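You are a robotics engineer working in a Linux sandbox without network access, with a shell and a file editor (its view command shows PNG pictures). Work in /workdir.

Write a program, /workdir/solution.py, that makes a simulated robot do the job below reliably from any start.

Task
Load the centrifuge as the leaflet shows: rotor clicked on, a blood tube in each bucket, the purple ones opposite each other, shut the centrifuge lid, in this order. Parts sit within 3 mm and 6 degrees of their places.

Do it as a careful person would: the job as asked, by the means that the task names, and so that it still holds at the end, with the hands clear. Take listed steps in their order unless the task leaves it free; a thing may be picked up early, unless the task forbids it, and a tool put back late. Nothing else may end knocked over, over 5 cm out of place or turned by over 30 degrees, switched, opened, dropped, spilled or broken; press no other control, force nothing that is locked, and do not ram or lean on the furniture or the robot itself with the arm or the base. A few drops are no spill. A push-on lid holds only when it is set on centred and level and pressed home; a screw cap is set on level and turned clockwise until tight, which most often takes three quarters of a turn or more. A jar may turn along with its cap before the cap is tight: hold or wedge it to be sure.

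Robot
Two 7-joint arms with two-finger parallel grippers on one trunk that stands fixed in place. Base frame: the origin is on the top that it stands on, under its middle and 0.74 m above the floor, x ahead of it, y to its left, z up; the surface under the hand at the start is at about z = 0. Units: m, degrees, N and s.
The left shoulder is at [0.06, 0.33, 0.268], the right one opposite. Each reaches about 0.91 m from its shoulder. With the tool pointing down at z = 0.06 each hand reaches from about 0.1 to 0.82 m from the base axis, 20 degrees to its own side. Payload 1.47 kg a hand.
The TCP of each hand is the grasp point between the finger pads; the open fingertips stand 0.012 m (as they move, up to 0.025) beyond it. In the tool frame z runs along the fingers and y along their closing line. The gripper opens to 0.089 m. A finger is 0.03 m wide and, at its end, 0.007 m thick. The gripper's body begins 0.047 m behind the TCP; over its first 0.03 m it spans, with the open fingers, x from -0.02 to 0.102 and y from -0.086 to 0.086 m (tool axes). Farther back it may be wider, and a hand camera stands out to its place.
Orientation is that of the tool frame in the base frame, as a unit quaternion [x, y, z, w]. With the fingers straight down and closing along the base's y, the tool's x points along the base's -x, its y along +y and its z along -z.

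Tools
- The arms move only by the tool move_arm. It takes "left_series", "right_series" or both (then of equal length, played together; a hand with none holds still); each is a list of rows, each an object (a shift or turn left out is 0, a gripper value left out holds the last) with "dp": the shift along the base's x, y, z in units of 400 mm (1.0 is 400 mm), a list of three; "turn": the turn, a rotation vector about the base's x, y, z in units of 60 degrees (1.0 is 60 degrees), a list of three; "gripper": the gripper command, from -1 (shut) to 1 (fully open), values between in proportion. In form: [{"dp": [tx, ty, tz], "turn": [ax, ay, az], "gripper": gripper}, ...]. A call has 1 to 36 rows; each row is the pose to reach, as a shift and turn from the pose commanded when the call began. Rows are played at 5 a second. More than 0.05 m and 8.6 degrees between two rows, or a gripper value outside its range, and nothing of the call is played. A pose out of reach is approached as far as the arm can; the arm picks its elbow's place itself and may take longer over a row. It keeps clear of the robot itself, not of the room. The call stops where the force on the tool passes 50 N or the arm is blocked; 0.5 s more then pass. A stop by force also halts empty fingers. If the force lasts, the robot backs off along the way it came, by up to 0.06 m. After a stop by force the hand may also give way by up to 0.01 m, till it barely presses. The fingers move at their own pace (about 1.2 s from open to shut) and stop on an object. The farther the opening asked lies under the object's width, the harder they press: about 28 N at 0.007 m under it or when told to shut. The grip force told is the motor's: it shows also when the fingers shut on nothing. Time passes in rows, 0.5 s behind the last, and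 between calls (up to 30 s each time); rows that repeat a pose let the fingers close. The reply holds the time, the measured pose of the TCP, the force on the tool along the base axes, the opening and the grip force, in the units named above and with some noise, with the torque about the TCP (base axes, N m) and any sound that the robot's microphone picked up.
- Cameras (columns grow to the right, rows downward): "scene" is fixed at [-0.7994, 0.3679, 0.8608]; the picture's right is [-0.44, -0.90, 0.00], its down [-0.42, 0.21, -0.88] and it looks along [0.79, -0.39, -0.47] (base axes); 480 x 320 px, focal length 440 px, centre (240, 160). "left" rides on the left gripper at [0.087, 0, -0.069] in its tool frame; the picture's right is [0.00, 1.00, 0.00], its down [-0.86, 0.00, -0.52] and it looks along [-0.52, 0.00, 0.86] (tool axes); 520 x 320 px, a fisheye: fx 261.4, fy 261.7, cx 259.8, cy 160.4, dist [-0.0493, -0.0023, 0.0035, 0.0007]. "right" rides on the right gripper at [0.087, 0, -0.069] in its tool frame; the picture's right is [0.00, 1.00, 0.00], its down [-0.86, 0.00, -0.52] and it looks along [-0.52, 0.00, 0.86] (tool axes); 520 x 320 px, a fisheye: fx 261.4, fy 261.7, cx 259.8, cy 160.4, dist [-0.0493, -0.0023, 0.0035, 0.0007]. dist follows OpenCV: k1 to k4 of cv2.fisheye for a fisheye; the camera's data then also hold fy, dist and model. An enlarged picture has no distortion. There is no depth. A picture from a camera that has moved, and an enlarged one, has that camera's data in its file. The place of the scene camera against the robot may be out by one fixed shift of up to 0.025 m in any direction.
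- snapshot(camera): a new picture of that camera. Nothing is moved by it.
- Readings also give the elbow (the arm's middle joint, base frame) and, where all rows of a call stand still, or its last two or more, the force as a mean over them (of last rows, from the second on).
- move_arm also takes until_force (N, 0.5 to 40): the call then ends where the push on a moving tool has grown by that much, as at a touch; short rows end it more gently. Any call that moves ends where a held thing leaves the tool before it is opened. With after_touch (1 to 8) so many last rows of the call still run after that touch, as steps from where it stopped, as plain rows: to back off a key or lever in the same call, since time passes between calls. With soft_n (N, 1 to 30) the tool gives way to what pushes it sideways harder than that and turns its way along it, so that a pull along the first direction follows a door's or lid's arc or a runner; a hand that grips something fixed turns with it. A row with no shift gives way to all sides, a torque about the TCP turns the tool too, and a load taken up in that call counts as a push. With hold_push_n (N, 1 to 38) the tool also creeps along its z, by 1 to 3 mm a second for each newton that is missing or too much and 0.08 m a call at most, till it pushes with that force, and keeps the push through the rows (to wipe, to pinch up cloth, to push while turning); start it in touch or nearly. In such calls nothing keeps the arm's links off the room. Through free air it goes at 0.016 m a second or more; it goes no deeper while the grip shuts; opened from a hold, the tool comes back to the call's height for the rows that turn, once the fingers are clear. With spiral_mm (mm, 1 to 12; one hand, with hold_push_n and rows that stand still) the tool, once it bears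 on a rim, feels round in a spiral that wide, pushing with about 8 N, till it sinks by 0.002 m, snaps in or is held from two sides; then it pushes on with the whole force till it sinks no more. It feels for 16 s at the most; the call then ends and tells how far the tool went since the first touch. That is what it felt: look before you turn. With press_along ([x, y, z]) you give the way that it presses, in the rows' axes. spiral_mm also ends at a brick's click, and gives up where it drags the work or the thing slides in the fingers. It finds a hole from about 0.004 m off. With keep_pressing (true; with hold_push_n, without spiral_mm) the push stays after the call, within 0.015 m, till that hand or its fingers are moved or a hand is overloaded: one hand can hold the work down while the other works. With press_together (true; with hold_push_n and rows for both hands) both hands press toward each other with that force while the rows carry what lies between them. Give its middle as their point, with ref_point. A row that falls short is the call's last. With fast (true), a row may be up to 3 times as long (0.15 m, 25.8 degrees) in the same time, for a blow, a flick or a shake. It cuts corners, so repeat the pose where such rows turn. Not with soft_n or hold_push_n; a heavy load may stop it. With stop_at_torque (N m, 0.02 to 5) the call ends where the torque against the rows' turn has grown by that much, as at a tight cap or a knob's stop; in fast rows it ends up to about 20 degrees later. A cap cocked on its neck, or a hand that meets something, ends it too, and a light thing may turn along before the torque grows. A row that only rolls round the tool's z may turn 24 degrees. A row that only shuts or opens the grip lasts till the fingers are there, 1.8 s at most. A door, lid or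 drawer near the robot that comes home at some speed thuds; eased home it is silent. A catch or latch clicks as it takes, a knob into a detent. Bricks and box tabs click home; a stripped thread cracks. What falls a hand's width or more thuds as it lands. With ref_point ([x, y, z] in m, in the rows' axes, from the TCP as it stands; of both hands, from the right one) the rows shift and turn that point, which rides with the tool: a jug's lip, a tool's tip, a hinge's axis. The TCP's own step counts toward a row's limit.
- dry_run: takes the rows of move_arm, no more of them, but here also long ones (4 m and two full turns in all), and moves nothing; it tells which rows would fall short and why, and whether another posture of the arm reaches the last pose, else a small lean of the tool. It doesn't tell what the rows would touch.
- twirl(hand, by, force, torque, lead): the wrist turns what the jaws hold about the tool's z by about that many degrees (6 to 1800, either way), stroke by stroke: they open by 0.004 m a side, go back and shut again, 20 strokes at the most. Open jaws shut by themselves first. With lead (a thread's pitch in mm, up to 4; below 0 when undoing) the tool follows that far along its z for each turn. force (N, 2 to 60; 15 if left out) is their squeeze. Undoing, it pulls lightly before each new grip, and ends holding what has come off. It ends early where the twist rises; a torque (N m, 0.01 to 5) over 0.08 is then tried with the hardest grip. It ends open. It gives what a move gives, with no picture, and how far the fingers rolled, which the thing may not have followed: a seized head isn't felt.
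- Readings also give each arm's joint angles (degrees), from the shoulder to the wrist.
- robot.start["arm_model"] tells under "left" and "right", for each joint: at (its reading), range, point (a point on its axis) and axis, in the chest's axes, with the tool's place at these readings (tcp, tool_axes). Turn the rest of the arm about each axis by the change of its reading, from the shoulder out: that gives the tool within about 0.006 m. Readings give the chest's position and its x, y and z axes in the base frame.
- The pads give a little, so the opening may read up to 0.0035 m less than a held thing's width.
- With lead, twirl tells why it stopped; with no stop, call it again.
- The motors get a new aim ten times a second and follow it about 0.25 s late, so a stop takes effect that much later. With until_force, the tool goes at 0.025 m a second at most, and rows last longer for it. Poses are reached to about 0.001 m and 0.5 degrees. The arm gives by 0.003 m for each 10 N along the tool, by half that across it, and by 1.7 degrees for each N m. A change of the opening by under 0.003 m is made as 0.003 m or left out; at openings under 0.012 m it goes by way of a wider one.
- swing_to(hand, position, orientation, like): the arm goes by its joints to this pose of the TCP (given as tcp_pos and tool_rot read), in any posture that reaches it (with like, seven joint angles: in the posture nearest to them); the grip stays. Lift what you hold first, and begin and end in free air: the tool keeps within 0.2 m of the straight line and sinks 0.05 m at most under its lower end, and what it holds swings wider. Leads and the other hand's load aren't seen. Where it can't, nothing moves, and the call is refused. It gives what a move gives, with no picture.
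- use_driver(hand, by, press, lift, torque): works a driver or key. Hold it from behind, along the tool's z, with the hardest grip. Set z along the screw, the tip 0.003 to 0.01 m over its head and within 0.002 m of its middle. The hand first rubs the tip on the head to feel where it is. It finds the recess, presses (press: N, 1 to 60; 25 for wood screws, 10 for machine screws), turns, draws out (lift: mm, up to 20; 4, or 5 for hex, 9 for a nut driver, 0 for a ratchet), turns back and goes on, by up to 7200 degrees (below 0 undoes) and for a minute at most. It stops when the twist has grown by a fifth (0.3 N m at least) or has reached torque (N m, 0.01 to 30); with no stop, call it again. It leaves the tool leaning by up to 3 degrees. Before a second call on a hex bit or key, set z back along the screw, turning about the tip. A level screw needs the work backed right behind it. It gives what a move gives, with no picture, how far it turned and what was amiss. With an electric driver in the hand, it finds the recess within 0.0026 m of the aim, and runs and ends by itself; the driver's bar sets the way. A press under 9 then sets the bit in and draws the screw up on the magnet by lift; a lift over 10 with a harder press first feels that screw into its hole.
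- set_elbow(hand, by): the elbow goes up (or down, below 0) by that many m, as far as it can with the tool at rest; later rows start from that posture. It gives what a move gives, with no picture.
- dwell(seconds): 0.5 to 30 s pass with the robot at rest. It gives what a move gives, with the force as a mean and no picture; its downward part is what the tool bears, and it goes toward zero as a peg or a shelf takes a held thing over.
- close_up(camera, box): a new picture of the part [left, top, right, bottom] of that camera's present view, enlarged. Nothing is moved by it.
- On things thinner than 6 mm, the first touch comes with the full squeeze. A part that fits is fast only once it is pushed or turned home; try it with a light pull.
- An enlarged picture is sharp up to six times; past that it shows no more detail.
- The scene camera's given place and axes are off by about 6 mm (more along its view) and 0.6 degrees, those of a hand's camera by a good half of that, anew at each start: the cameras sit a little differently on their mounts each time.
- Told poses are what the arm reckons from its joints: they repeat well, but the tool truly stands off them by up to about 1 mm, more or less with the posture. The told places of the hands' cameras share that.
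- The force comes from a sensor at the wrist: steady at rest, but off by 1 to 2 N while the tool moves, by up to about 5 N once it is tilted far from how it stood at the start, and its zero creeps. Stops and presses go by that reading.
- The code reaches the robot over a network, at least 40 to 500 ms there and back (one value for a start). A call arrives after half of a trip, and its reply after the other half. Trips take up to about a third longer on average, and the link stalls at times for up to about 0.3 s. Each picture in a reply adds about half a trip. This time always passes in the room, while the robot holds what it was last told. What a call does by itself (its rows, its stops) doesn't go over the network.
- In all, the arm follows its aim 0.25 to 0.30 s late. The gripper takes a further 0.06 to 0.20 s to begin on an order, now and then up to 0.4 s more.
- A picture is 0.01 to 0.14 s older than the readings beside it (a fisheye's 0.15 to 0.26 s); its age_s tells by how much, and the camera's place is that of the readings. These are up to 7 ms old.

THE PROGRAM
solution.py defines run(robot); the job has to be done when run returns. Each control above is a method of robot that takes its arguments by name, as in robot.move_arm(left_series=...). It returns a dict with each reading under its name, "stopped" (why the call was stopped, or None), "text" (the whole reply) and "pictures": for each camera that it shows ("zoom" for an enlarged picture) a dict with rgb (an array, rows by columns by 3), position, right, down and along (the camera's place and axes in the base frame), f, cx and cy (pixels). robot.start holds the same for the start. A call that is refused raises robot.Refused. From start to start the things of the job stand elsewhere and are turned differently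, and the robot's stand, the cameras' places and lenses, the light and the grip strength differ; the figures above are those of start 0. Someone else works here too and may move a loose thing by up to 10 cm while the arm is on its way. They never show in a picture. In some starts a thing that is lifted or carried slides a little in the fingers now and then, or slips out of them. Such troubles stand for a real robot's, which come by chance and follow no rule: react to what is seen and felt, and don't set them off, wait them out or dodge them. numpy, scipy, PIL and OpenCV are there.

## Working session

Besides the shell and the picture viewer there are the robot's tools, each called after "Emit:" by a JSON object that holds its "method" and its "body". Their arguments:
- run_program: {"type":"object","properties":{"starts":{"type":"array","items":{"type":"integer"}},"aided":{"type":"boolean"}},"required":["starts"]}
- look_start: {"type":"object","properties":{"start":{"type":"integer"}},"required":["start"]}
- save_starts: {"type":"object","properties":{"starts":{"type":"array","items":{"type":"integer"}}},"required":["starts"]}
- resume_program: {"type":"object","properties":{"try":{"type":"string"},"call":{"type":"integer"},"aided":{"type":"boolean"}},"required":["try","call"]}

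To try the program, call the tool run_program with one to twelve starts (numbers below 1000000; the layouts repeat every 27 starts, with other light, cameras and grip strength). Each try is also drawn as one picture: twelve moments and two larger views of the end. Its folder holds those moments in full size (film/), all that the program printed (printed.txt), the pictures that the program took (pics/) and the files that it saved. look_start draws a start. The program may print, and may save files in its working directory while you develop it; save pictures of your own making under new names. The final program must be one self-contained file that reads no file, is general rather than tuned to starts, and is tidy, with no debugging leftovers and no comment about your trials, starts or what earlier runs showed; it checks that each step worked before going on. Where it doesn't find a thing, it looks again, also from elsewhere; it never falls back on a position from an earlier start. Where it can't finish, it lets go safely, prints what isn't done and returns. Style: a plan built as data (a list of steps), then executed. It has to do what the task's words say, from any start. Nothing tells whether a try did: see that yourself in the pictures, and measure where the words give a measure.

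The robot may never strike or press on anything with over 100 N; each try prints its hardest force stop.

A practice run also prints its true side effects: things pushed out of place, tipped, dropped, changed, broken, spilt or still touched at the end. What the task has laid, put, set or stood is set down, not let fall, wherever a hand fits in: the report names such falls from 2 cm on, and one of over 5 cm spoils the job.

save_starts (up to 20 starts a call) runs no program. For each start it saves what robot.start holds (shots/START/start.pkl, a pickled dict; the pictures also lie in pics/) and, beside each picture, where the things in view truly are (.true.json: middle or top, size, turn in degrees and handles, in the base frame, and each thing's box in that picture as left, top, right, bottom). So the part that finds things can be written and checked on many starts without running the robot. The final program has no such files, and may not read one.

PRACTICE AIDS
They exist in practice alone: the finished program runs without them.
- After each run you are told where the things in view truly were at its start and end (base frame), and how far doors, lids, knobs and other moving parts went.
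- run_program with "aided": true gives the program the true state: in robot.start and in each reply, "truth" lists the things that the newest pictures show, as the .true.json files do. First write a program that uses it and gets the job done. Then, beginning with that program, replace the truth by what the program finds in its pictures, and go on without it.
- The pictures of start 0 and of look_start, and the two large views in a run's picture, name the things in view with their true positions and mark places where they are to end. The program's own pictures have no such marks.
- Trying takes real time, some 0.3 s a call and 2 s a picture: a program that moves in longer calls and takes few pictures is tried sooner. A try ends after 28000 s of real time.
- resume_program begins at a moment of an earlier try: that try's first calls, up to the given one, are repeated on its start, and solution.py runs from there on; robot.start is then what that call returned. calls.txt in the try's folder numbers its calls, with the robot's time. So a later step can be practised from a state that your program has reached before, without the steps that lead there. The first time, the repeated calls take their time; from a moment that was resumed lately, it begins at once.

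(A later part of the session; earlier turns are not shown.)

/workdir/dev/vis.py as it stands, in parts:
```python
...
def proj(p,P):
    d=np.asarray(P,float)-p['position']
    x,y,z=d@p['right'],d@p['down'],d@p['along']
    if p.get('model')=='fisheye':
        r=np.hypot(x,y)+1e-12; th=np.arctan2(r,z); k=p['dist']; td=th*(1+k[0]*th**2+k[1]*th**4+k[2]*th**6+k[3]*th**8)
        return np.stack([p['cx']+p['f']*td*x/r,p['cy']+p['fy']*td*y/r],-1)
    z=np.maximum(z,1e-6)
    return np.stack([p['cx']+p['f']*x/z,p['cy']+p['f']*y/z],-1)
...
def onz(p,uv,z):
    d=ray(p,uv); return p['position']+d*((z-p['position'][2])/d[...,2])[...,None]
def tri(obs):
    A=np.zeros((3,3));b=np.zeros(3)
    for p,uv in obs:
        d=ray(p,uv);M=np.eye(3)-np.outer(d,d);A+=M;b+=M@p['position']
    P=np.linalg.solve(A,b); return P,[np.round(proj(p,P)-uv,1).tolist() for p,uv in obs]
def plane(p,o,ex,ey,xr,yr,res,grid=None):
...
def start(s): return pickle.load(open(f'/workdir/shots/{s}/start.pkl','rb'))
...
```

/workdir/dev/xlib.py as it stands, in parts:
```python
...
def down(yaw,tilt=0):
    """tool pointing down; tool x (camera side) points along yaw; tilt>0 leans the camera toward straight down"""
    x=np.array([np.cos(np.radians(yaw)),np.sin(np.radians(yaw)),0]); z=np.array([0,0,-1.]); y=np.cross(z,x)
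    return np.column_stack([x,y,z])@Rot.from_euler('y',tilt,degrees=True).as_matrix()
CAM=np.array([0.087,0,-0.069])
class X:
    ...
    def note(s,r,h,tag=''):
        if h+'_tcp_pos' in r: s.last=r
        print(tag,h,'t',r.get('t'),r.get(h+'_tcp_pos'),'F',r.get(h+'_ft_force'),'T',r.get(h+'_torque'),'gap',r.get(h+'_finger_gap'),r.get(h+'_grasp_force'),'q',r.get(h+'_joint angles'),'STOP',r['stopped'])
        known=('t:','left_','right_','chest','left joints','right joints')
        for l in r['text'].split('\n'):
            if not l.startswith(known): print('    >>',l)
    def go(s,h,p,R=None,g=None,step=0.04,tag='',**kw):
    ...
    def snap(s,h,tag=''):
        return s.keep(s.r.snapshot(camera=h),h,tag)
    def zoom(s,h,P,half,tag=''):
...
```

View /workdir/v/a.png

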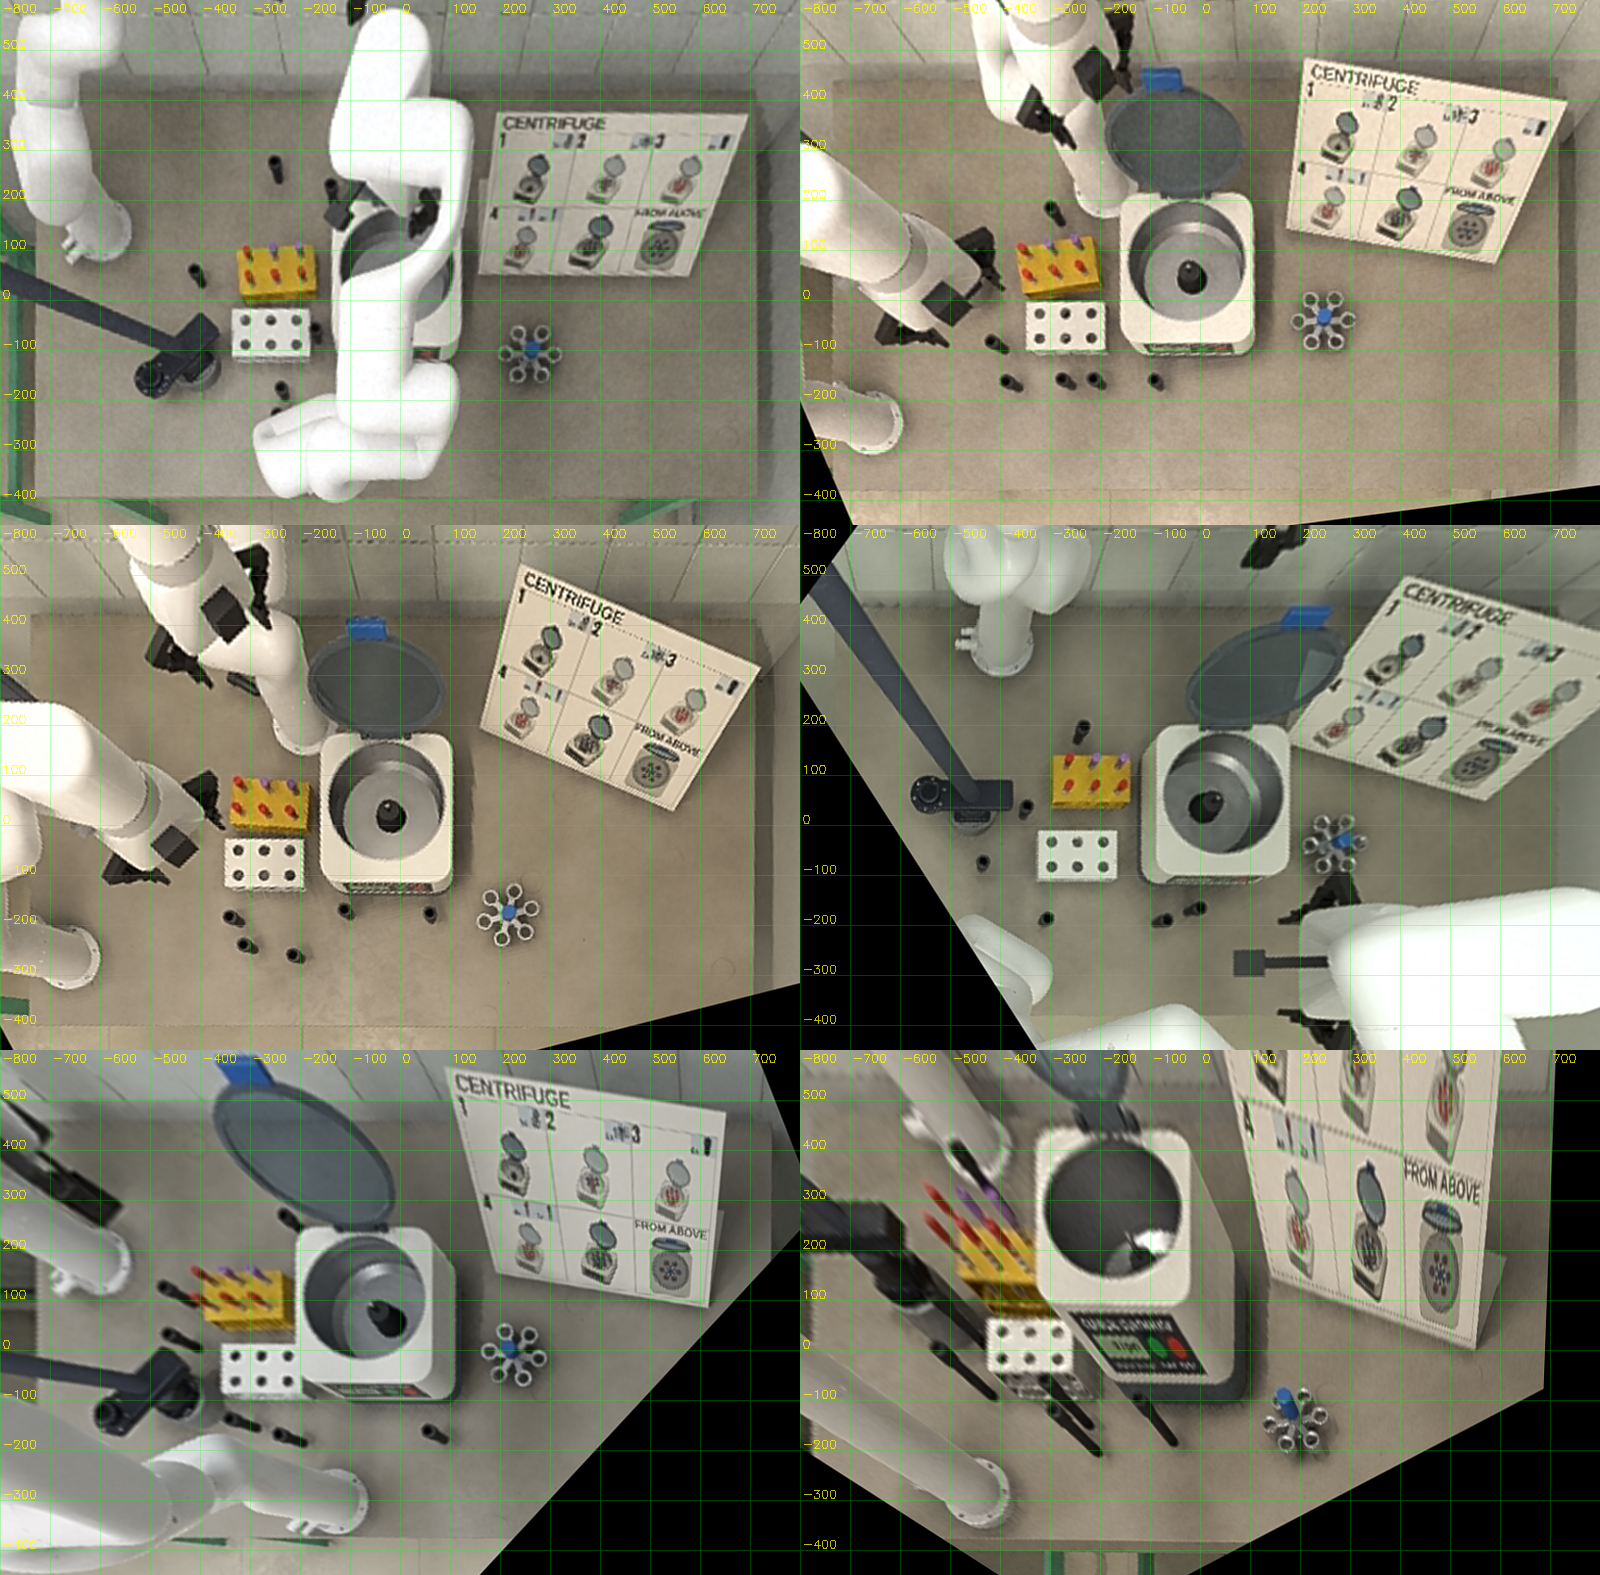

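```bash
cd /workdir; cat >> dev/xlib.py <<'E'
def rots(a,q):
    K=np.array([[0,-a[2],a[1]],[a[2],0,-a[0]],[-a[1],a[0],0]])
    return np.eye(3)+np.sin(q)[:,None,None]*K+(1-np.cos(q))[:,None,None]*(K@K)
class Kin:
    def __init__(s,start,h):
        m=start['arm_model'][h]
        P=np.array(m['point'])+start['chest position'];A=np.array(m['axis']);A/=np.linalg.norm(A,axis=1)[:,None];q=np.radians(m['at']);tcp=np.array(m['tcp'])+start['chest position'];T=np.array(m['tool_axes']).T
        for i in range(7):
            R=Rot.from_rotvec(-q[i]*A[i]).as_matrix()
            P[i+1:]=(P[i+1:]-P[i])@R.T+P[i];A[i+1:]=A[i+1:]@R.T;tcp=R@(tcp-P[i])+P[i];T=R@T
        s.P,s.A,s.tcp,s.T=P,A,tcp,Rot.from_matrix(T).as_matrix(); s.lim=np.radians(m['range'])
    def fk(s,q):
        q=np.atleast_2d(q);n=len(q);R=np.tile(np.eye(3),(n,1,1));t=np.zeros((n,3));pts=[];ax=[]
        for i in range(7):
            p=R@s.P[i]+t;pts.append(p);ax.append(R@s.A[i]);R=R@rots(s.A[i],q[:,i]);t=p-R@s.P[i]
        p=R@s.tcp+t;pts=np.stack(pts,1);ax=np.stack(ax,1)
        J=np.concatenate([np.cross(ax,p[:,None]-pts),ax],2).transpose(0,2,1)
        return p,R@s.T,J,pts
    def ik(s,p,R,q3=0):
        az=np.arctan2(p[1]-s.P[0][1],p[0]-s.P[0][0]);best=None
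        for q7 in (-2,0,2):
            q=np.array([az*s.A[0][2],-0.3,0,1.9,0,1.5,q7])
            for it in range(100):
                pp,RR,J,_=s.fk(q);e=np.r_[p-pp[0],Rot.from_matrix(R@RR[0].T).as_rotvec(),q3-q[2]]
                JJ=np.vstack([J[0],np.eye(7)[2]]);d=np.linalg.solve(JJ.T@JJ+1e-4*np.eye(7),JJ.T@e);q=q+d/max(1,np.abs(d).max()/0.3)
                q[6]=(q[6]+np.pi)%(2*np.pi)-np.pi
            if np.abs(e).max()<1e-4 and (q>s.lim[:,0]).all() and (q<s.lim[:,1]).all(): return q
def swing(x,h,p,R,tag='swing'):
    k=Kin(x.r.start,h);q=k.ik(np.asarray(p,float),R)
    if q is None: print('no ik',p);return
    try: r=x.r.swing_to(hand=h,position=list(map(float,p)),orientation=list(Rot.from_matrix(R).as_quat()),like=list(np.degrees(q)))
    except x.r.Refused as e: print('REFUSED',np.degrees(q).round(1),e);return
    print('want',np.degrees(q).round(1));x.note(r,h,tag);return r
def saim(x,h,P,yaw,tilt,dist):
    R=down(yaw,tilt); al=R@np.array([-0.517,0,0.856])
    return swing(x,h,np.asarray(P)-al*dist-R@CAM,R)
E
cat > dev/e2.py <<'E'
def run(robot):
    x=X(robot); h='right'
    C=np.array([0.377,-0.189,0.08]); ro=np.array([0.48,-0.423,0.03])
    swing(x,'left',[0.25,0.15,0.45],down(-90))
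    swing(x,h,[0.35,-0.22,0.35],down(-135))
    for yaw,tilt,d in [(-135,0,0.2),(-90,0,0.2),(-45,0,0.2),(0,0,0.2),(-135,20,0.22),(-135,-20,0.22),(-90,30,0.35)]:
        saim(x,h,C,yaw,tilt,d); x.zoom(h,C,0.04,'spindle')
    x.zoom(h,C,0.17,'bowl')
    for p,yaw in [([0.35,-0.25,0.16],-135),([0.4,-0.23,0.16],-135),([0.34,-0.17,0.16],-135),([0.377,-0.189,0.13],-135),([0.377,-0.189,0.13],-45),([0.377,-0.189,0.13],135)]:
        swing(x,h,p,down(yaw)); x.zoom(h,C,0.04,'spindle')
    x.snap(h,'near')
    x.go(h,[0.377,-0.189,0.3]); x.go(h,[0.377,-0.189,0.13]); x.go(h,[0.377,-0.189,0.3])
    saim(x,h,[0.46,-0.106,0.27],-135,-45,0.33); x.zoom(h,[0.49,-0.075,0.26],0.15,'lid');x.zoom(h,[0.5,-0.066,0.367],0.05,'handle')
    swing(x,h,[0.377,-0.189,0.3],down(-135))
    b=[0.209,-0.292,0.04]
    swing(x,h,[0.209,-0.292,0.15],down(-45)); x.zoom(h,b,0.05,'bucket')
    swing(x,h,[0.209,-0.292,0.11],down(90)); x.zoom(h,b,0.05,'bucket')
    saim(x,h,b,-60,-35,0.22); x.zoom(h,b,0.05,'bucket')
    saim(x,h,b,-60,30,0.22); x.zoom(h,b,0.05,'bucket')
    swing(x,h,[0.48,-0.423,0.2],down(-90))
    saim(x,h,ro,-110,-40,0.24); x.zoom(h,ro,0.075,'rotor')
    saim(x,h,ro,-110,30,0.24); x.zoom(h,ro,0.075,'rotor')
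    swing(x,h,[0.48,-0.423,0.3],down(-90))
    swing(x,h,[0.25,-0.2,0.35],down(-90))
    saim(x,h,[0,0,0.1],-40,-10,0.35); x.snap(h,'pole')
    saim(x,h,[0,0,0.1],-10,-10,0.35); x.snap(h,'pole')
E
cat dev/xlib.py dev/e2.py > solution.py
```

```text
(no output)
```

Emit:
{"method": "run_program", "body": {"starts": [0]}}

```text
start 0: the program ran to its end; ended at 87 s after 55 calls; force stops 0; side effects: none; picture: runs/005_start0/film.png
truly, at the start (base frame, m): bucket middle [0.063, 0.078, 0.032], turned 139.0 degrees; bucket middle [0.136, 0.089, 0.032], turned -120.0 degrees; bucket middle [0.209, -0.292, 0.032], turned -17.0 degrees; bucket middle [0.002, -0.148, 0.032], turned -55.0 degrees; bucket middle [0.353, 0.135, 0.032], turned -111.0 degrees; bucket middle [0.359, 0.05, 0.032], turned -50.0 degrees; blood tube middle [0.265, 0.015, 0.048], turned -101.0 degrees; blood tube middle [0.196, 0.011, 0.048], turned -76.0 degrees; blood tube middle [0.272, -0.054, 0.048], turned -51.0 degrees; blood tube middle [0.303, -0.018, 0.048], turned -26.0 degrees; blood tube middle [0.234, -0.022, 0.048], turned -1.0 degrees; blood tube middle [0.228, 0.047, 0.048], turned 24.0 degrees; rotor middle [0.48, -0.423, 0.028], turned -73.0 degrees; centrifuge lid middle [0.493, -0.073, 0.246], turned to 100.0 degrees (shut 0.0, open 100.0)
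truly, at the end (base frame, m): bucket middle [0.063, 0.078, 0.032], turned 139.0 degrees; bucket middle [0.136, 0.089, 0.032], turned -120.0 degrees; bucket middle [0.209, -0.292, 0.032], turned -17.0 degrees; bucket middle [0.002, -0.148, 0.032], turned -55.0 degrees; bucket middle [0.353, 0.135, 0.032], turned -111.0 degrees; bucket middle [0.359, 0.05, 0.032], turned -50.0 degrees; blood tube middle [0.265, 0.015, 0.048], turned -101.0 degrees; blood tube middle [0.196, 0.011, 0.048], turned -76.0 degrees; blood tube middle [0.272, -0.054, 0.048], turned -51.0 degrees; blood tube middle [0.303, -0.018, 0.048], turned -26.0 degrees; blood tube middle [0.234, -0.022, 0.048], turned -1.0 degrees; blood tube middle [0.228, 0.047, 0.048], turned 24.0 degrees; rotor middle [0.48, -0.423, 0.028], turned -73.0 degrees; centrifuge lid middle [0.493, -0.073, 0.246], turned to 100.0 degrees (shut 0.0, open 100.0); bucket rack middle [0.148, -0.071, 0.02], turned -45.0 degrees; tube rack middle [0.25, -0.003, 0.023], turned -41.0 degrees
truly, parts that move: centrifuge lid turns from 0 (shut) to 100 (open) degrees: 100 at the start, 100 to 100 on the way, 100 at the end
 -0.2924, 0.1496] F [0.1, 0.1, 0.0] T [-0.01, 0.02, -0.01] gap 0.0888 0.0 q [13.2, -77.1, 0.8, 177.9, 1.0, 79.1, 58.2] STOP None
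zoom bucket [194.  71. 326. 203.] 3.66 times; it has an f, cx and cy of its own
no ik [0.209, -0.292, 0.11]
zoom bucket [194.  71. 326. 203.] 3.66 times; it has an f, cx and cy of its own
want [-30.5 -18.6   0.  155.5  17.   75.1  20.4]
swing right t 63.5 [0.255, -0.3704, 0.1223] F [-0.1, -0.2, -0.1] T [-0.01, -0.04, 0.01] gap 0.0888 0.1 q [-29.6, -18.3, -0.9, 155.3, 16.8, 75.0, 20.6] STOP None
zoom bucket [201. 101. 319. 220.] 4.20 times; it has an f, cx and cy of its own
want [ 68.1 -59.9  -0.  173.1 -23.2  86.6 133.6]
swing right t 67.2 [0.1909, -0.2604, 0.157] F [-0.3, 0.2, 0.6] T [0.05, 0.01, -0.03] gap 0.0888 0.1 q [70.8, -59.8, -2.5, 172.9, -24.8, 87.7, 135.5] STOP None
zoom bucket [201. 102. 319. 220.] 4.23 times; it has an f, cx and cy of its own
want [-12.5  -5.6   0.  128.   -0.   57.6  77.5]
swing right t 71.0 [0.4788, -0.4227, 0.1996] F [-0.3, 0.3, 0.4] T [-0.05, -0.05, -0.01] gap 0.0888 0.0 q [-10.7, -5.9, -1.7, 128.4, -0.3, 57.5, 77.6] STOP None
want [-44.9  15.1   0.  122.6  39.2  67.4  41.4]
swing right t 73.6 [0.4408, -0.5313, 0.1112] F [-0.5, 0.0, 0.1] T [-0.02, -0.09, -0.05] gap 0.0888 0.1 q [-45.0, 15.2, 0.1, 122.4, 39.1, 67.7, 41.6] STOP None
zoom rotor [178.  77. 342. 241.] 2.92 times; it has an f, cx and cy of its own
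want [  5.3   7.1  -0.  120.5 -29.   68.9 129.8]
swing right t 77.6 [0.4919, -0.3892, 0.1663] F [0.2, 0.3, 0.0] T [-0.02, 0.05, -0.01] gap 0.0888 0.0 q [2.4, 7.0, 2.8, 120.7, -29.2, 68.8, 129.7] STOP None
zoom rotor [177.  78. 341. 242.] 2.92 times; it has an f, cx and cy of its own
want [-12.5  -9.5   0.  115.3  -0.   74.2  77.5]
swing right t 80.2 [0.4799, -0.4232, 0.3] F [-0.3, -0.1, -0.1] T [0.02, -0.04, -0.01] gap 0.0888 0.0 q [-11.5, -9.7, -1.0, 115.6, -0.2, 73.9, 77.5] STOP None
want [ 34.4 -48.3   0.  135.4  -0.   92.9 124.4]
swing right t 82.1 [0.2496, -0.2001, 0.3504] F [-0.3, -0.1, 0.4] T [0.02, -0.04, -0.01] gap 0.0888 0.0 q [31.1, -48.5, 1.9, 135.4, 1.5, 92.9, 122.3] STOP None
want [ 71.5 -50.6  -0.  144.4   9.4  82.6 110.6]
swing right t 84.0 [0.1013, -0.0858, 0.3111] F [-0.1, 0.4, 0.1] T [-0.06, -0.01, 0.01] gap 0.0888 0.0 q [72.4, -50.8, -0.5, 144.5, 8.9, 82.5, 111.1] STOP None
want [ 69.7 -31.2  -0.  132.2  10.   80.9  78. ]
swing right t 86.1 [0.131, -0.023, 0.3111] F [0.2, 0.1, 0.3] T [-0.02, 0.02, 0.0] gap 0.0888 0.0 q [67.0, -31.0, 2.0, 131.9, 11.0, 81.4, 76.8] STOP None
```

```bash
cd /workdir; cut -c1-250 runs/005_start0/printed.txt | grep -v '^zoom' | sed 's/ F \[.*q \[/ q [/' | head -90
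```

```text
want [ 43.4 -35.4   0.  111.2   0.  104.3 -46.6]
swing left t 2.5 [0.2499, 0.15, 0.4499] q [42.7, -35.5, 0.6, 111.3, 0.1, 104.1, -46.9] STOP None
want [ 20.8 -32.4   0.  126.5  -0.   86.  155.8]
swing right t 9.2 [0.35, -0.2204, 0.3501] q [19.7, -32.5, 0.9, 126.5, 0.3, 86.0, 155.5] STOP None
want [ 23.  -24.   -0.  148.1  -0.   55.8 158. ]
swing right t 10.8 [0.3651, -0.2006, 0.1819] q [20.5, -24.0, 2.5, 148.1, 1.0, 55.9, 157.2] STOP None
want [ 21.5 -22.1   0.  146.6  -0.   55.5 111.5]
swing right t 13.1 [0.377, -0.205, 0.1818] q [22.2, -22.1, -0.6, 146.7, -0.4, 55.3, 111.9] STOP None
want [ 21.5 -19.4   0.  144.4  -0.   55.   66.5]
swing right t 15.4 [0.3888, -0.2014, 0.1821] q [20.6, -19.4, 0.8, 144.4, 0.3, 55.1, 66.1] STOP None
want [ 22.9 -17.6  -0.  142.8  -0.   54.8  22.9]
swing right t 17.7 [0.3936, -0.1891, 0.1817] q [22.4, -17.5, 0.5, 142.8, 0.0, 54.8, 23.0] STOP None
want [ 28.5  -3.4   0.  123.6  -5.7  79.1 165.5]
swing right t 21.9 [0.3885, -0.1778, 0.2013] q [19.8, -3.2, 8.5, 123.3, -5.2, 79.3, 165.0] STOP None
want [ 13.  -51.5  -0.  170.2  14.8  45.1 139.1]
swing right t 24.4 [0.3303, -0.2356, 0.182] q [11.5, -51.6, 1.6, 170.4, 16.9, 45.2, 137.4] STOP None
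want [ 43.8  -7.6   0.  110.1 -21.4  98.7 134.5]
swing right t 27.0 [0.3769, -0.1547, 0.3268] q [41.8, -7.7, 2.0, 110.2, -21.4, 98.6, 134.4] STOP None
want [ 15.4 -28.9   0.  155.7  -0.   53.2 150.4]
swing right t 29.8 [0.3492, -0.2501, 0.1598] q [13.6, -29.0, 1.9, 155.7, 1.0, 53.3, 149.7] STOP None
want [ 16.4 -17.1  -0.  146.3  -0.   50.7 151.4]
swing right t 31.4 [0.4005, -0.2299, 0.1601] q [13.2, -16.9, 3.2, 146.1, 1.0, 51.0, 150.5] STOP None
want [ 29.8 -23.9   0.  152.   -0.   51.9 164.8]
swing right t 33.1 [0.3395, -0.1698, 0.16] q [27.8, -24.0, 2.1, 152.1, 0.8, 51.9, 164.3] STOP None
want [ 24.  -15.1  -0.  150.2  -0.   44.9 159. ]
swing right t 34.7 [0.3776, -0.189, 0.1299] q [24.9, -14.9, -1.0, 149.9, -0.4, 45.2, 159.3] STOP None
want [ 24.  -15.1  -0.  150.2  -0.   44.9  69. ]
swing right t 37.9 [0.3772, -0.189, 0.1298] q [24.7, -15.2, -0.7, 150.3, -0.4, 44.8, 69.2] STOP None
want [  24.   -15.1    0.   150.2   -0.    44.9 -111. ]
swing right t 42.9 [0.377, -0.1887, 0.1295] q [25.9, -15.1, -2.1, 150.3, -0.5, 44.8, -110.5] STOP None
 right t 45.4 [0.3766, -0.1896, 0.3006] q [24.3, -26.0, -0.4, 129.9, 0.0, 76.0, -110.8] STOP None
 right t 47.2 [0.3777, -0.1889, 0.1299] q [24.7, -15.0, -0.9, 150.0, 0.0, 45.1, -110.8] STOP None
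 right t 49.1 [0.3767, -0.1887, 0.3005] q [25.0, -25.9, -0.9, 129.9, -0.2, 75.9, -110.5] STOP None
want [-14.8 -74.   -0.  158.   39.5  73.8 116.5]
swing right t 54.5 [0.3116, -0.2546, 0.3615] q [-15.7, -73.9, 0.4, 157.8, 40.1, 74.4, 115.9] STOP None
want [ 24.  -25.8   0.  129.8  -0.   75.9 159. ]
swing right t 57.4 [0.3776, -0.1888, 0.3004] q [25.1, -25.7, -0.9, 129.7, -0.4, 75.9, 159.4] STOP None
want [ 14.3 -76.7   0.  177.8   0.   78.9  59.3]
swing right t 60.5 [0.2088, -0.2924, 0.1496] q [13.2, -77.1, 0.8, 177.9, 1.0, 79.1, 58.2] STOP None
no ik [0.209, -0.292, 0.11]
want [-30.5 -18.6   0.  155.5  17.   75.1  20.4]
swing right t 63.5 [0.255, -0.3704, 0.1223] q [-29.6, -18.3, -0.9, 155.3, 16.8, 75.0, 20.6] STOP None
want [ 68.1 -59.9  -0.  173.1 -23.2  86.6 133.6]
swing right t 67.2 [0.1909, -0.2604, 0.157] q [70.8, -59.8, -2.5, 172.9, -24.8, 87.7, 135.5] STOP None
want [-12.5  -5.6   0.  128.   -0.   57.6  77.5]
swing right t 71.0 [0.4788, -0.4227, 0.1996] q [-10.7, -5.9, -1.7, 128.4, -0.3, 57.5, 77.6] STOP None
want [-44.9  15.1   0.  122.6  39.2  67.4  41.4]
swing right t 73.6 [0.4408, -0.5313, 0.1112] q [-45.0, 15.2, 0.1, 122.4, 39.1, 67.7, 41.6] STOP None
want [  5.3   7.1  -0.  120.5 -29.   68.9 129.8]
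swing right t 77.6 [0.4919, -0.3892, 0.1663] q [2.4, 7.0, 2.8, 120.7, -29.2, 68.8, 129.7] STOP None
want [-12.5  -9.5   0.  115.3  -0.   74.2  77.5]
swing right t 80.2 [0.4799, -0.4232, 0.3] q [-11.5, -9.7, -1.0, 115.6, -0.2, 73.9, 77.5] STOP None
want [ 34.4 -48.3   0.  135.4  -0.   92.9 124.4]
swing right t 82.1 [0.2496, -0.2001, 0.3504] q [31.1, -48.5, 1.9, 135.4, 1.5, 92.9, 122.3] STOP None
want [ 71.5 -50.6  -0.  144.4   9.4  82.6 110.6]
swing right t 84.0 [0.1013, -0.0858, 0.3111] q [72.4, -50.8, -0.5, 144.5, 8.9, 82.5, 111.1] STOP None
want [ 69.7 -31.2  -0.  132.2  10.   80.9  78. ]
swing right t 86.1 [0.131, -0.023, 0.3111] q [67.0, -31.0, 2.0, 131.9, 11.0, 81.4, 76.8] STOP None
```

```bash
cd /workdir; python3 - <<'E'
import pickle,sys; sys.path.insert(0,'dev')
from vis import *
L=pickle.load(open('runs/005_start0/log.pkl','rb'))
print([(i,l['tag']) for i,l in enumerate(L)])
M=Image.new('RGB',(1560,1560))
for k,i in enumerate([11,15,16,17,19,20,21,22]):
    M.paste(Image.fromarray(L[i]['pic']['rgb']),((k%3)*520,(k//3)*520))
M.paste(Image.fromarray(L[23]['pic']['rgb'][:260]),(1040,1040));M.paste(Image.fromarray(L[24]['pic']['rgb'][:260]),(1040,1300))
M.save('v/a.png')
# calibrate
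from scipy import ndimage as ndi
from scipy.optimize import least_squares
from scipy.spatial.transform import Rotation as Rot
obs=[]
for l in L:
    if l['tag']!='spindle': continue
    p=l['pic'];g=p['rgb'].astype(float).mean(2)
    lab,n=ndi.label(g>(np.percentile(g,10)+60))
    best=None
    for j,sl in enumerate(ndi.find_objects(lab)):
        m=lab==j+1
        if 200<m.sum()<6000 and sl[0].start>0 and sl[1].start>0 and sl[0].stop<520 and sl[1].stop<520:
            w=m.sum()/((sl[0].stop-sl[0].start)*(sl[1].stop-sl[1].start))
            if w>0.72: best=np.array(ndi.center_of_mass(m))[::-1]+0.5,m.sum()
    if best: obs.append((p,best[0],best[1]))
    else: print('miss')
def cam(p,x):
    B=np.array([p['right'],p['down'],p['along']]).T
    B2=B@Rot.from_rotvec(x[3:6]).as_matrix()
    return dict(p,position=p['position']+B@x[:3],right=B2[:,0],down=B2[:,1],along=B2[:,2])
def res(x): return np.concatenate([(proj(cam(p,x),x[6:9])-uv)/p['f']*np.linalg.norm(x[6:9]-p['position'])*1000 for p,uv,_ in obs])
r=least_squares(res,np.r_[np.zeros(6),0.377,-0.189,0.09],x_scale=1e-3)
print(r.x[:3]*1000,np.degrees(r.x[3:6]),r.x[6:]);print(res(r.x).reshape(-1,2).round(2).T)
print(np.sqrt(np.diag(np.linalg.inv(r.jac.T@r.jac)))*0.15*1000)
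np.save('v/cal0.npy',r.x)
E
```

```text
[(0, 'spindle'), (1, 'spindle'), (2, 'spindle'), (3, 'spindle'), (4, 'spindle'), (5, 'spindle'), (6, 'spindle'), (7, 'bowl'), (8, 'spindle'), (9, 'spindle'), (10, 'spindle'), (11, 'spindle'), (12, 'spindle'), (13, 'spindle'), (14, 'near'), (15, 'lid'), (16, 'handle'), (17, 'bucket'), (18, 'bucket'), (19, 'bucket'), (20, 'bucket'), (21, 'rotor'), (22, 'rotor'), (23, 'pole'), (24, 'pole')]
miss
miss
miss
miss
miss
miss
[4.29792116 1.96396669 0.52001733] [ 0.29537097  0.14068735 -0.7019059 ] [ 0.3854572  -0.18096677  0.10165627]
[[ 0.09 -0.05  0.04  0.07 -0.07 -0.02 -0.07]
 [-0.1   0.14  0.15 -0.2   0.   -0.    0.01]]
[ 0.43849573  0.74022818  1.97532039  2.53235225  1.68589414 15.18472889
  0.16628848  0.17255828  0.70390296]
```

View /workdir/v/a.png

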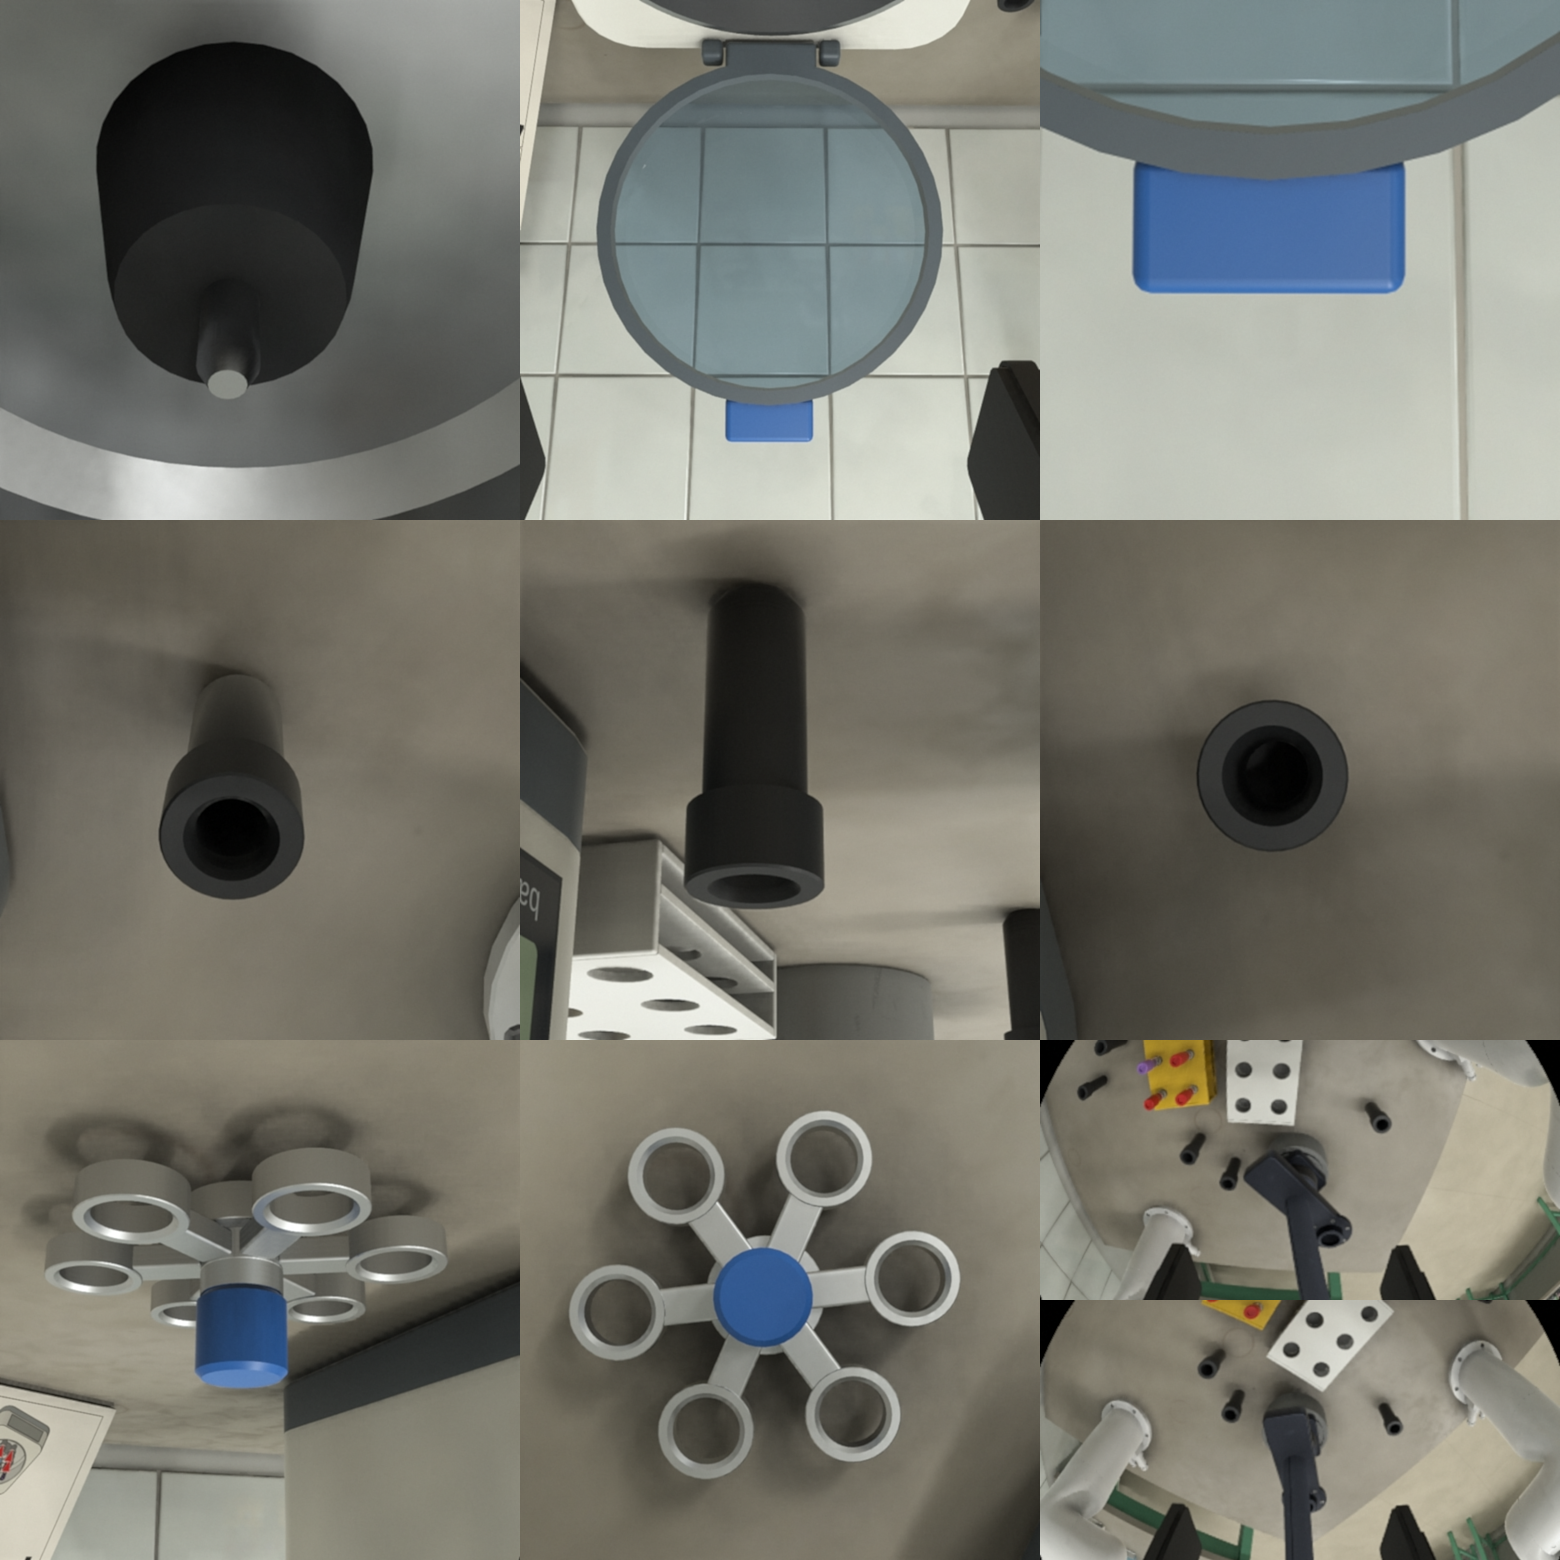

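```bash
cd /workdir; cat >> dev/vis.py <<'E'
from scipy import ndimage as ndi
from scipy.optimize import least_squares
from scipy.spatial.transform import Rotation as Rot
def cam(p,x):
    B=np.array([p['right'],p['down'],p['along']]).T
    B2=B@Rot.from_rotvec(x[3:6]).as_matrix()
    return dict(p,position=p['position']+B@x[:3],right=B2[:,0],down=B2[:,1],along=B2[:,2])
def circ(c,r,a): return np.asarray(c)+r*np.stack([np.cos(a),np.sin(a),0*a],-1)
def edges(p,c,r,a,w,pol):
    g=ndi.gaussian_filter(np.sqrt(p['rgb'].astype(float).mean(2)),0.8)
    uv=proj(p,circ(c,r,a)); t=proj(p,circ(c,r,a+0.01))-uv; n=np.c_[t[:,1],-t[:,0]]; n/=np.linalg.norm(n,axis=1)[:,None]
    n*=np.sign(((proj(p,circ(c,r*1.01,a))-uv)*n).sum(1))[:,None]
    s=np.arange(-w,w+.01,0.25); Q=uv[:,None]+s[None,:,None]*n[:,None]
    v=ndi.map_coordinates(g,[Q[...,1]-.5,Q[...,0]-.5],order=3,mode='nearest'); d=np.gradient(v,axis=1)*4
    d=np.abs(d) if pol==0 else d*pol
    k=d.argmax(1); i=np.arange(len(a)); ok=(k>0)&(k<len(s)-1)&(d[i,k]>0.08)&(uv.min(1)>3)&(uv.max(1)<517)
    return a[ok],Q[i,k][ok],n[ok]
def facing(p,c,half,n=40,far=False):
    d=p['position']-c; a0=np.arctan2(d[1],d[0])+(np.pi if far else 0); return a0+np.radians(np.linspace(-half,half,n))
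def draw(p,circles,scale=1):
    im=cv2.resize(p['rgb'],None,fx=scale,fy=scale,interpolation=cv2.INTER_CUBIC)
    im=(255*(im/255.)**0.6).astype(np.uint8)
    for c,r in circles:
        for u in proj(p,circ(c,r,np.linspace(0,2*np.pi,40,endpoint=False)))*scale:
            if np.abs(u).max()<5000: cv2.circle(im,(int((u[0]-.5)*16),int((u[1]-.5)*16)),16,(255,0,0),-1,cv2.LINE_AA,4)
    return im
E
python3 - <<'E'
import pickle,sys; sys.path.insert(0,'dev')
from vis import *
L=pickle.load(open('runs/005_start0/log.pkl','rb'))
L4=pickle.load(open('runs/004_start0/log.pkl','rb'))
x=np.load('v/cal0.npy')
S=[l['pic'] for l in L if l['tag']=='spindle']
B=[l['pic'] for l in L+L4 if l['tag']=='bowl' and 'model' not in l['pic']]
# params: cam6, x,y, (z,r)* tip, top, base, rim out
X=np.r_[x[:8],0.1017,0.0025,0.080,0.0165,0.03,0.025,0.12,0.103]
p=cam(S[0],x); print(onz(p,[[260,60]],0.03))
for w in (25,14,8,4,3,3):
    O=[]
    for p0 in S:
        p=cam(p0,X)
        for k,(half,far,pol) in enumerate([(180,0,-1),(80,1,1),(80,0,1)]):
            c=np.r_[X[6:8],X[8+2*k]]
            O.append((p0,k)+edges(p,c,X[9+2*k],facing(p,c,half,far=far),min(w,10) if k==0 else w*1.5,pol))
    for p0 in B:
        p=cam(p0,X);c=np.r_[X[6:8],X[14]]
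        O.append((p0,3)+edges(p,c,X[15],facing(p,c,180,80),w*0.6,1))
    def res(X):
        out=[]
        for p0,k,a,Q,n in O:
            c=np.r_[X[6:8],X[8+2*k]];p=cam(p0,X)
            out.append(((proj(p,circ(c,X[9+2*k],a))-Q)*n).sum(1)*np.linalg.norm(c-p['position'])/p['f']*1000)
        return np.concatenate(out)
    r=least_squares(res,X,x_scale=1e-3,loss='soft_l1',f_scale=0.15);X=r.x
    print((X[:3]*1000).round(2),np.degrees(X[3:6]).round(2),(X[6:]*1000).round(1),np.median(np.abs(r.fun)))
np.save('v/cal0b.npy',X)
C=[(np.r_[X[6:8],X[8+2*k]],X[9+2*k]) for k in range(4)]
Image.fromarray(np.hstack([draw(cam(p,X),C) for p in (S[5],S[11],B[1])])).save('v/a.png')
E
```

```text
[[ 0.36607009 -0.1951076   0.03      ]]
[4.24 1.68 0.16] [ 0.23  0.2  -0.14] [ 385.5 -181.   101.3    3.    80.8   20.2   37.1   29.5  120.9  105.1] 0.14291397430369976
[4.2  1.35 0.35] [ 0.19  0.22 -0.15] [ 385.5 -181.   101.     3.    80.6   20.1   36.8   29.7  120.9  105. ] 0.11475239916146934
[4.28 1.35 0.35] [ 0.18  0.2  -0.15] [ 385.5 -181.   101.     3.    80.7   20.1   36.8   29.7  120.9  104.9] 0.10964791712223551
[4.27 1.26 0.34] [ 0.16  0.2  -0.15] [ 385.5 -181.   100.9    3.    80.7   20.1   36.8   29.7  120.7  105. ] 0.10958258582502405
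[4.28 1.3  0.31] [ 0.17  0.2  -0.15] [ 385.5 -181.   101.     3.    80.7   20.1   36.8   29.7  120.8  105. ] 0.11347709840171372
[4.28 1.3  0.3 ] [ 0.17  0.2  -0.15] [ 385.5 -181.   101.     3.    80.7   20.1   36.8   29.7  120.8  105. ] 0.11272471384415796
```

View /workdir/v/a.png

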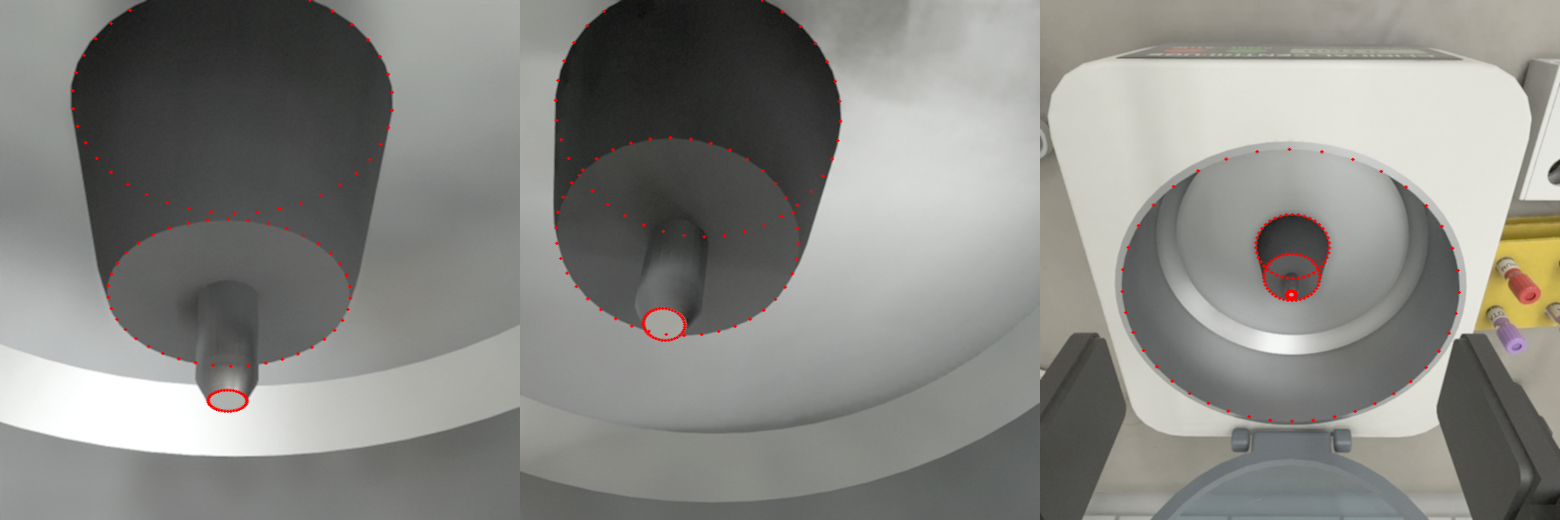

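```bash
cd /workdir; python3 - <<'E'
import pickle,sys; sys.path.insert(0,'dev')
from vis import *
L=pickle.load(open('runs/005_start0/log.pkl','rb'))
L4=pickle.load(open('runs/004_start0/log.pkl','rb'))
X=np.load('v/cal0b.npy')
P=lambda i:cam(L[i]['pic'],X)
def side(p,c,xr,zr,res,g):
    d=p['position']-np.r_[c,0];d[2]=0;d/=np.linalg.norm(d);ex=np.array([-d[1],d[0],0])
    return plane(p,np.r_[c,0],ex,[0,0,1],xr,zr,res,g)
k,_=tri([(P(22),(243,257)),(P(21),(241,333))]);print('knob',k,_)
r1,_=tri([(P(22),(304,118)),(P(21),(311,167))]);print('ring',r1,_)
r1,_=tri([(P(22),(156,136)),(P(21),(131,173))]);print('ring',r1,_)
b,_=tri([(P(20),(232,256)),(P(19),(235,366)),(P(17),(231,316))]);print('bucket',b,_)
c=np.r_[X[6:8],0];r=np.array([1,-1,0])/2**.5;bk=np.array([1,1,0])/2**.5
A=[side(P(21),k[:2],(-0.065,0.065),(-0.03,0.1),0.00025,0.01),plane(P(22),[k[0],k[1],r1[2]],[1,0,0],[0,1,0],(-.065,.065),(-.065,.065),0.00025,0.01),side(P(19),b[:2],(-0.039,0.039),(-0.005,0.073),0.00015,0.005)]
a=np.radians(100);u=-bk*np.cos(a)+np.array([0,0,1])*np.sin(a);piv=np.array([0.469,-0.0975,0.1288])
B=[plane(P(20),b,[1,0,0],[0,1,0],(-.0195,.0195),(-.0195,.0195),0.000075,0.005),plane(P(7),c+[0,0,0.1208],r,bk,(-.156,.156),(-.166,.146),0.0006,0.02),plane(P(15),piv,r,u,(-.156,.156),(-.03,.282),0.0006,0.02)]
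f=lambda A:np.hstack([a[:520,:520] for a in A])
Image.fromarray((255*(np.vstack([f(A),f(B)])/255.)**0.7).astype(np.uint8)).save('v/a.png')
E
```

```text
knob [ 0.48003337 -0.42437279  0.05481862] [[-0.9, -0.1], [0.9, -0.0]]
ring [ 0.44705317 -0.45979204  0.02124405] [[-0.7, -0.0], [0.9, 0.0]]
ring [ 0.49417483 -0.47065075  0.02010612] [[-0.6, -0.2], [0.7, -0.1]]
bucket [ 0.20892268 -0.29254586  0.06403235] [[-1.4, -0.3], [-0.5, -0.7], [1.6, 1.1]]
```

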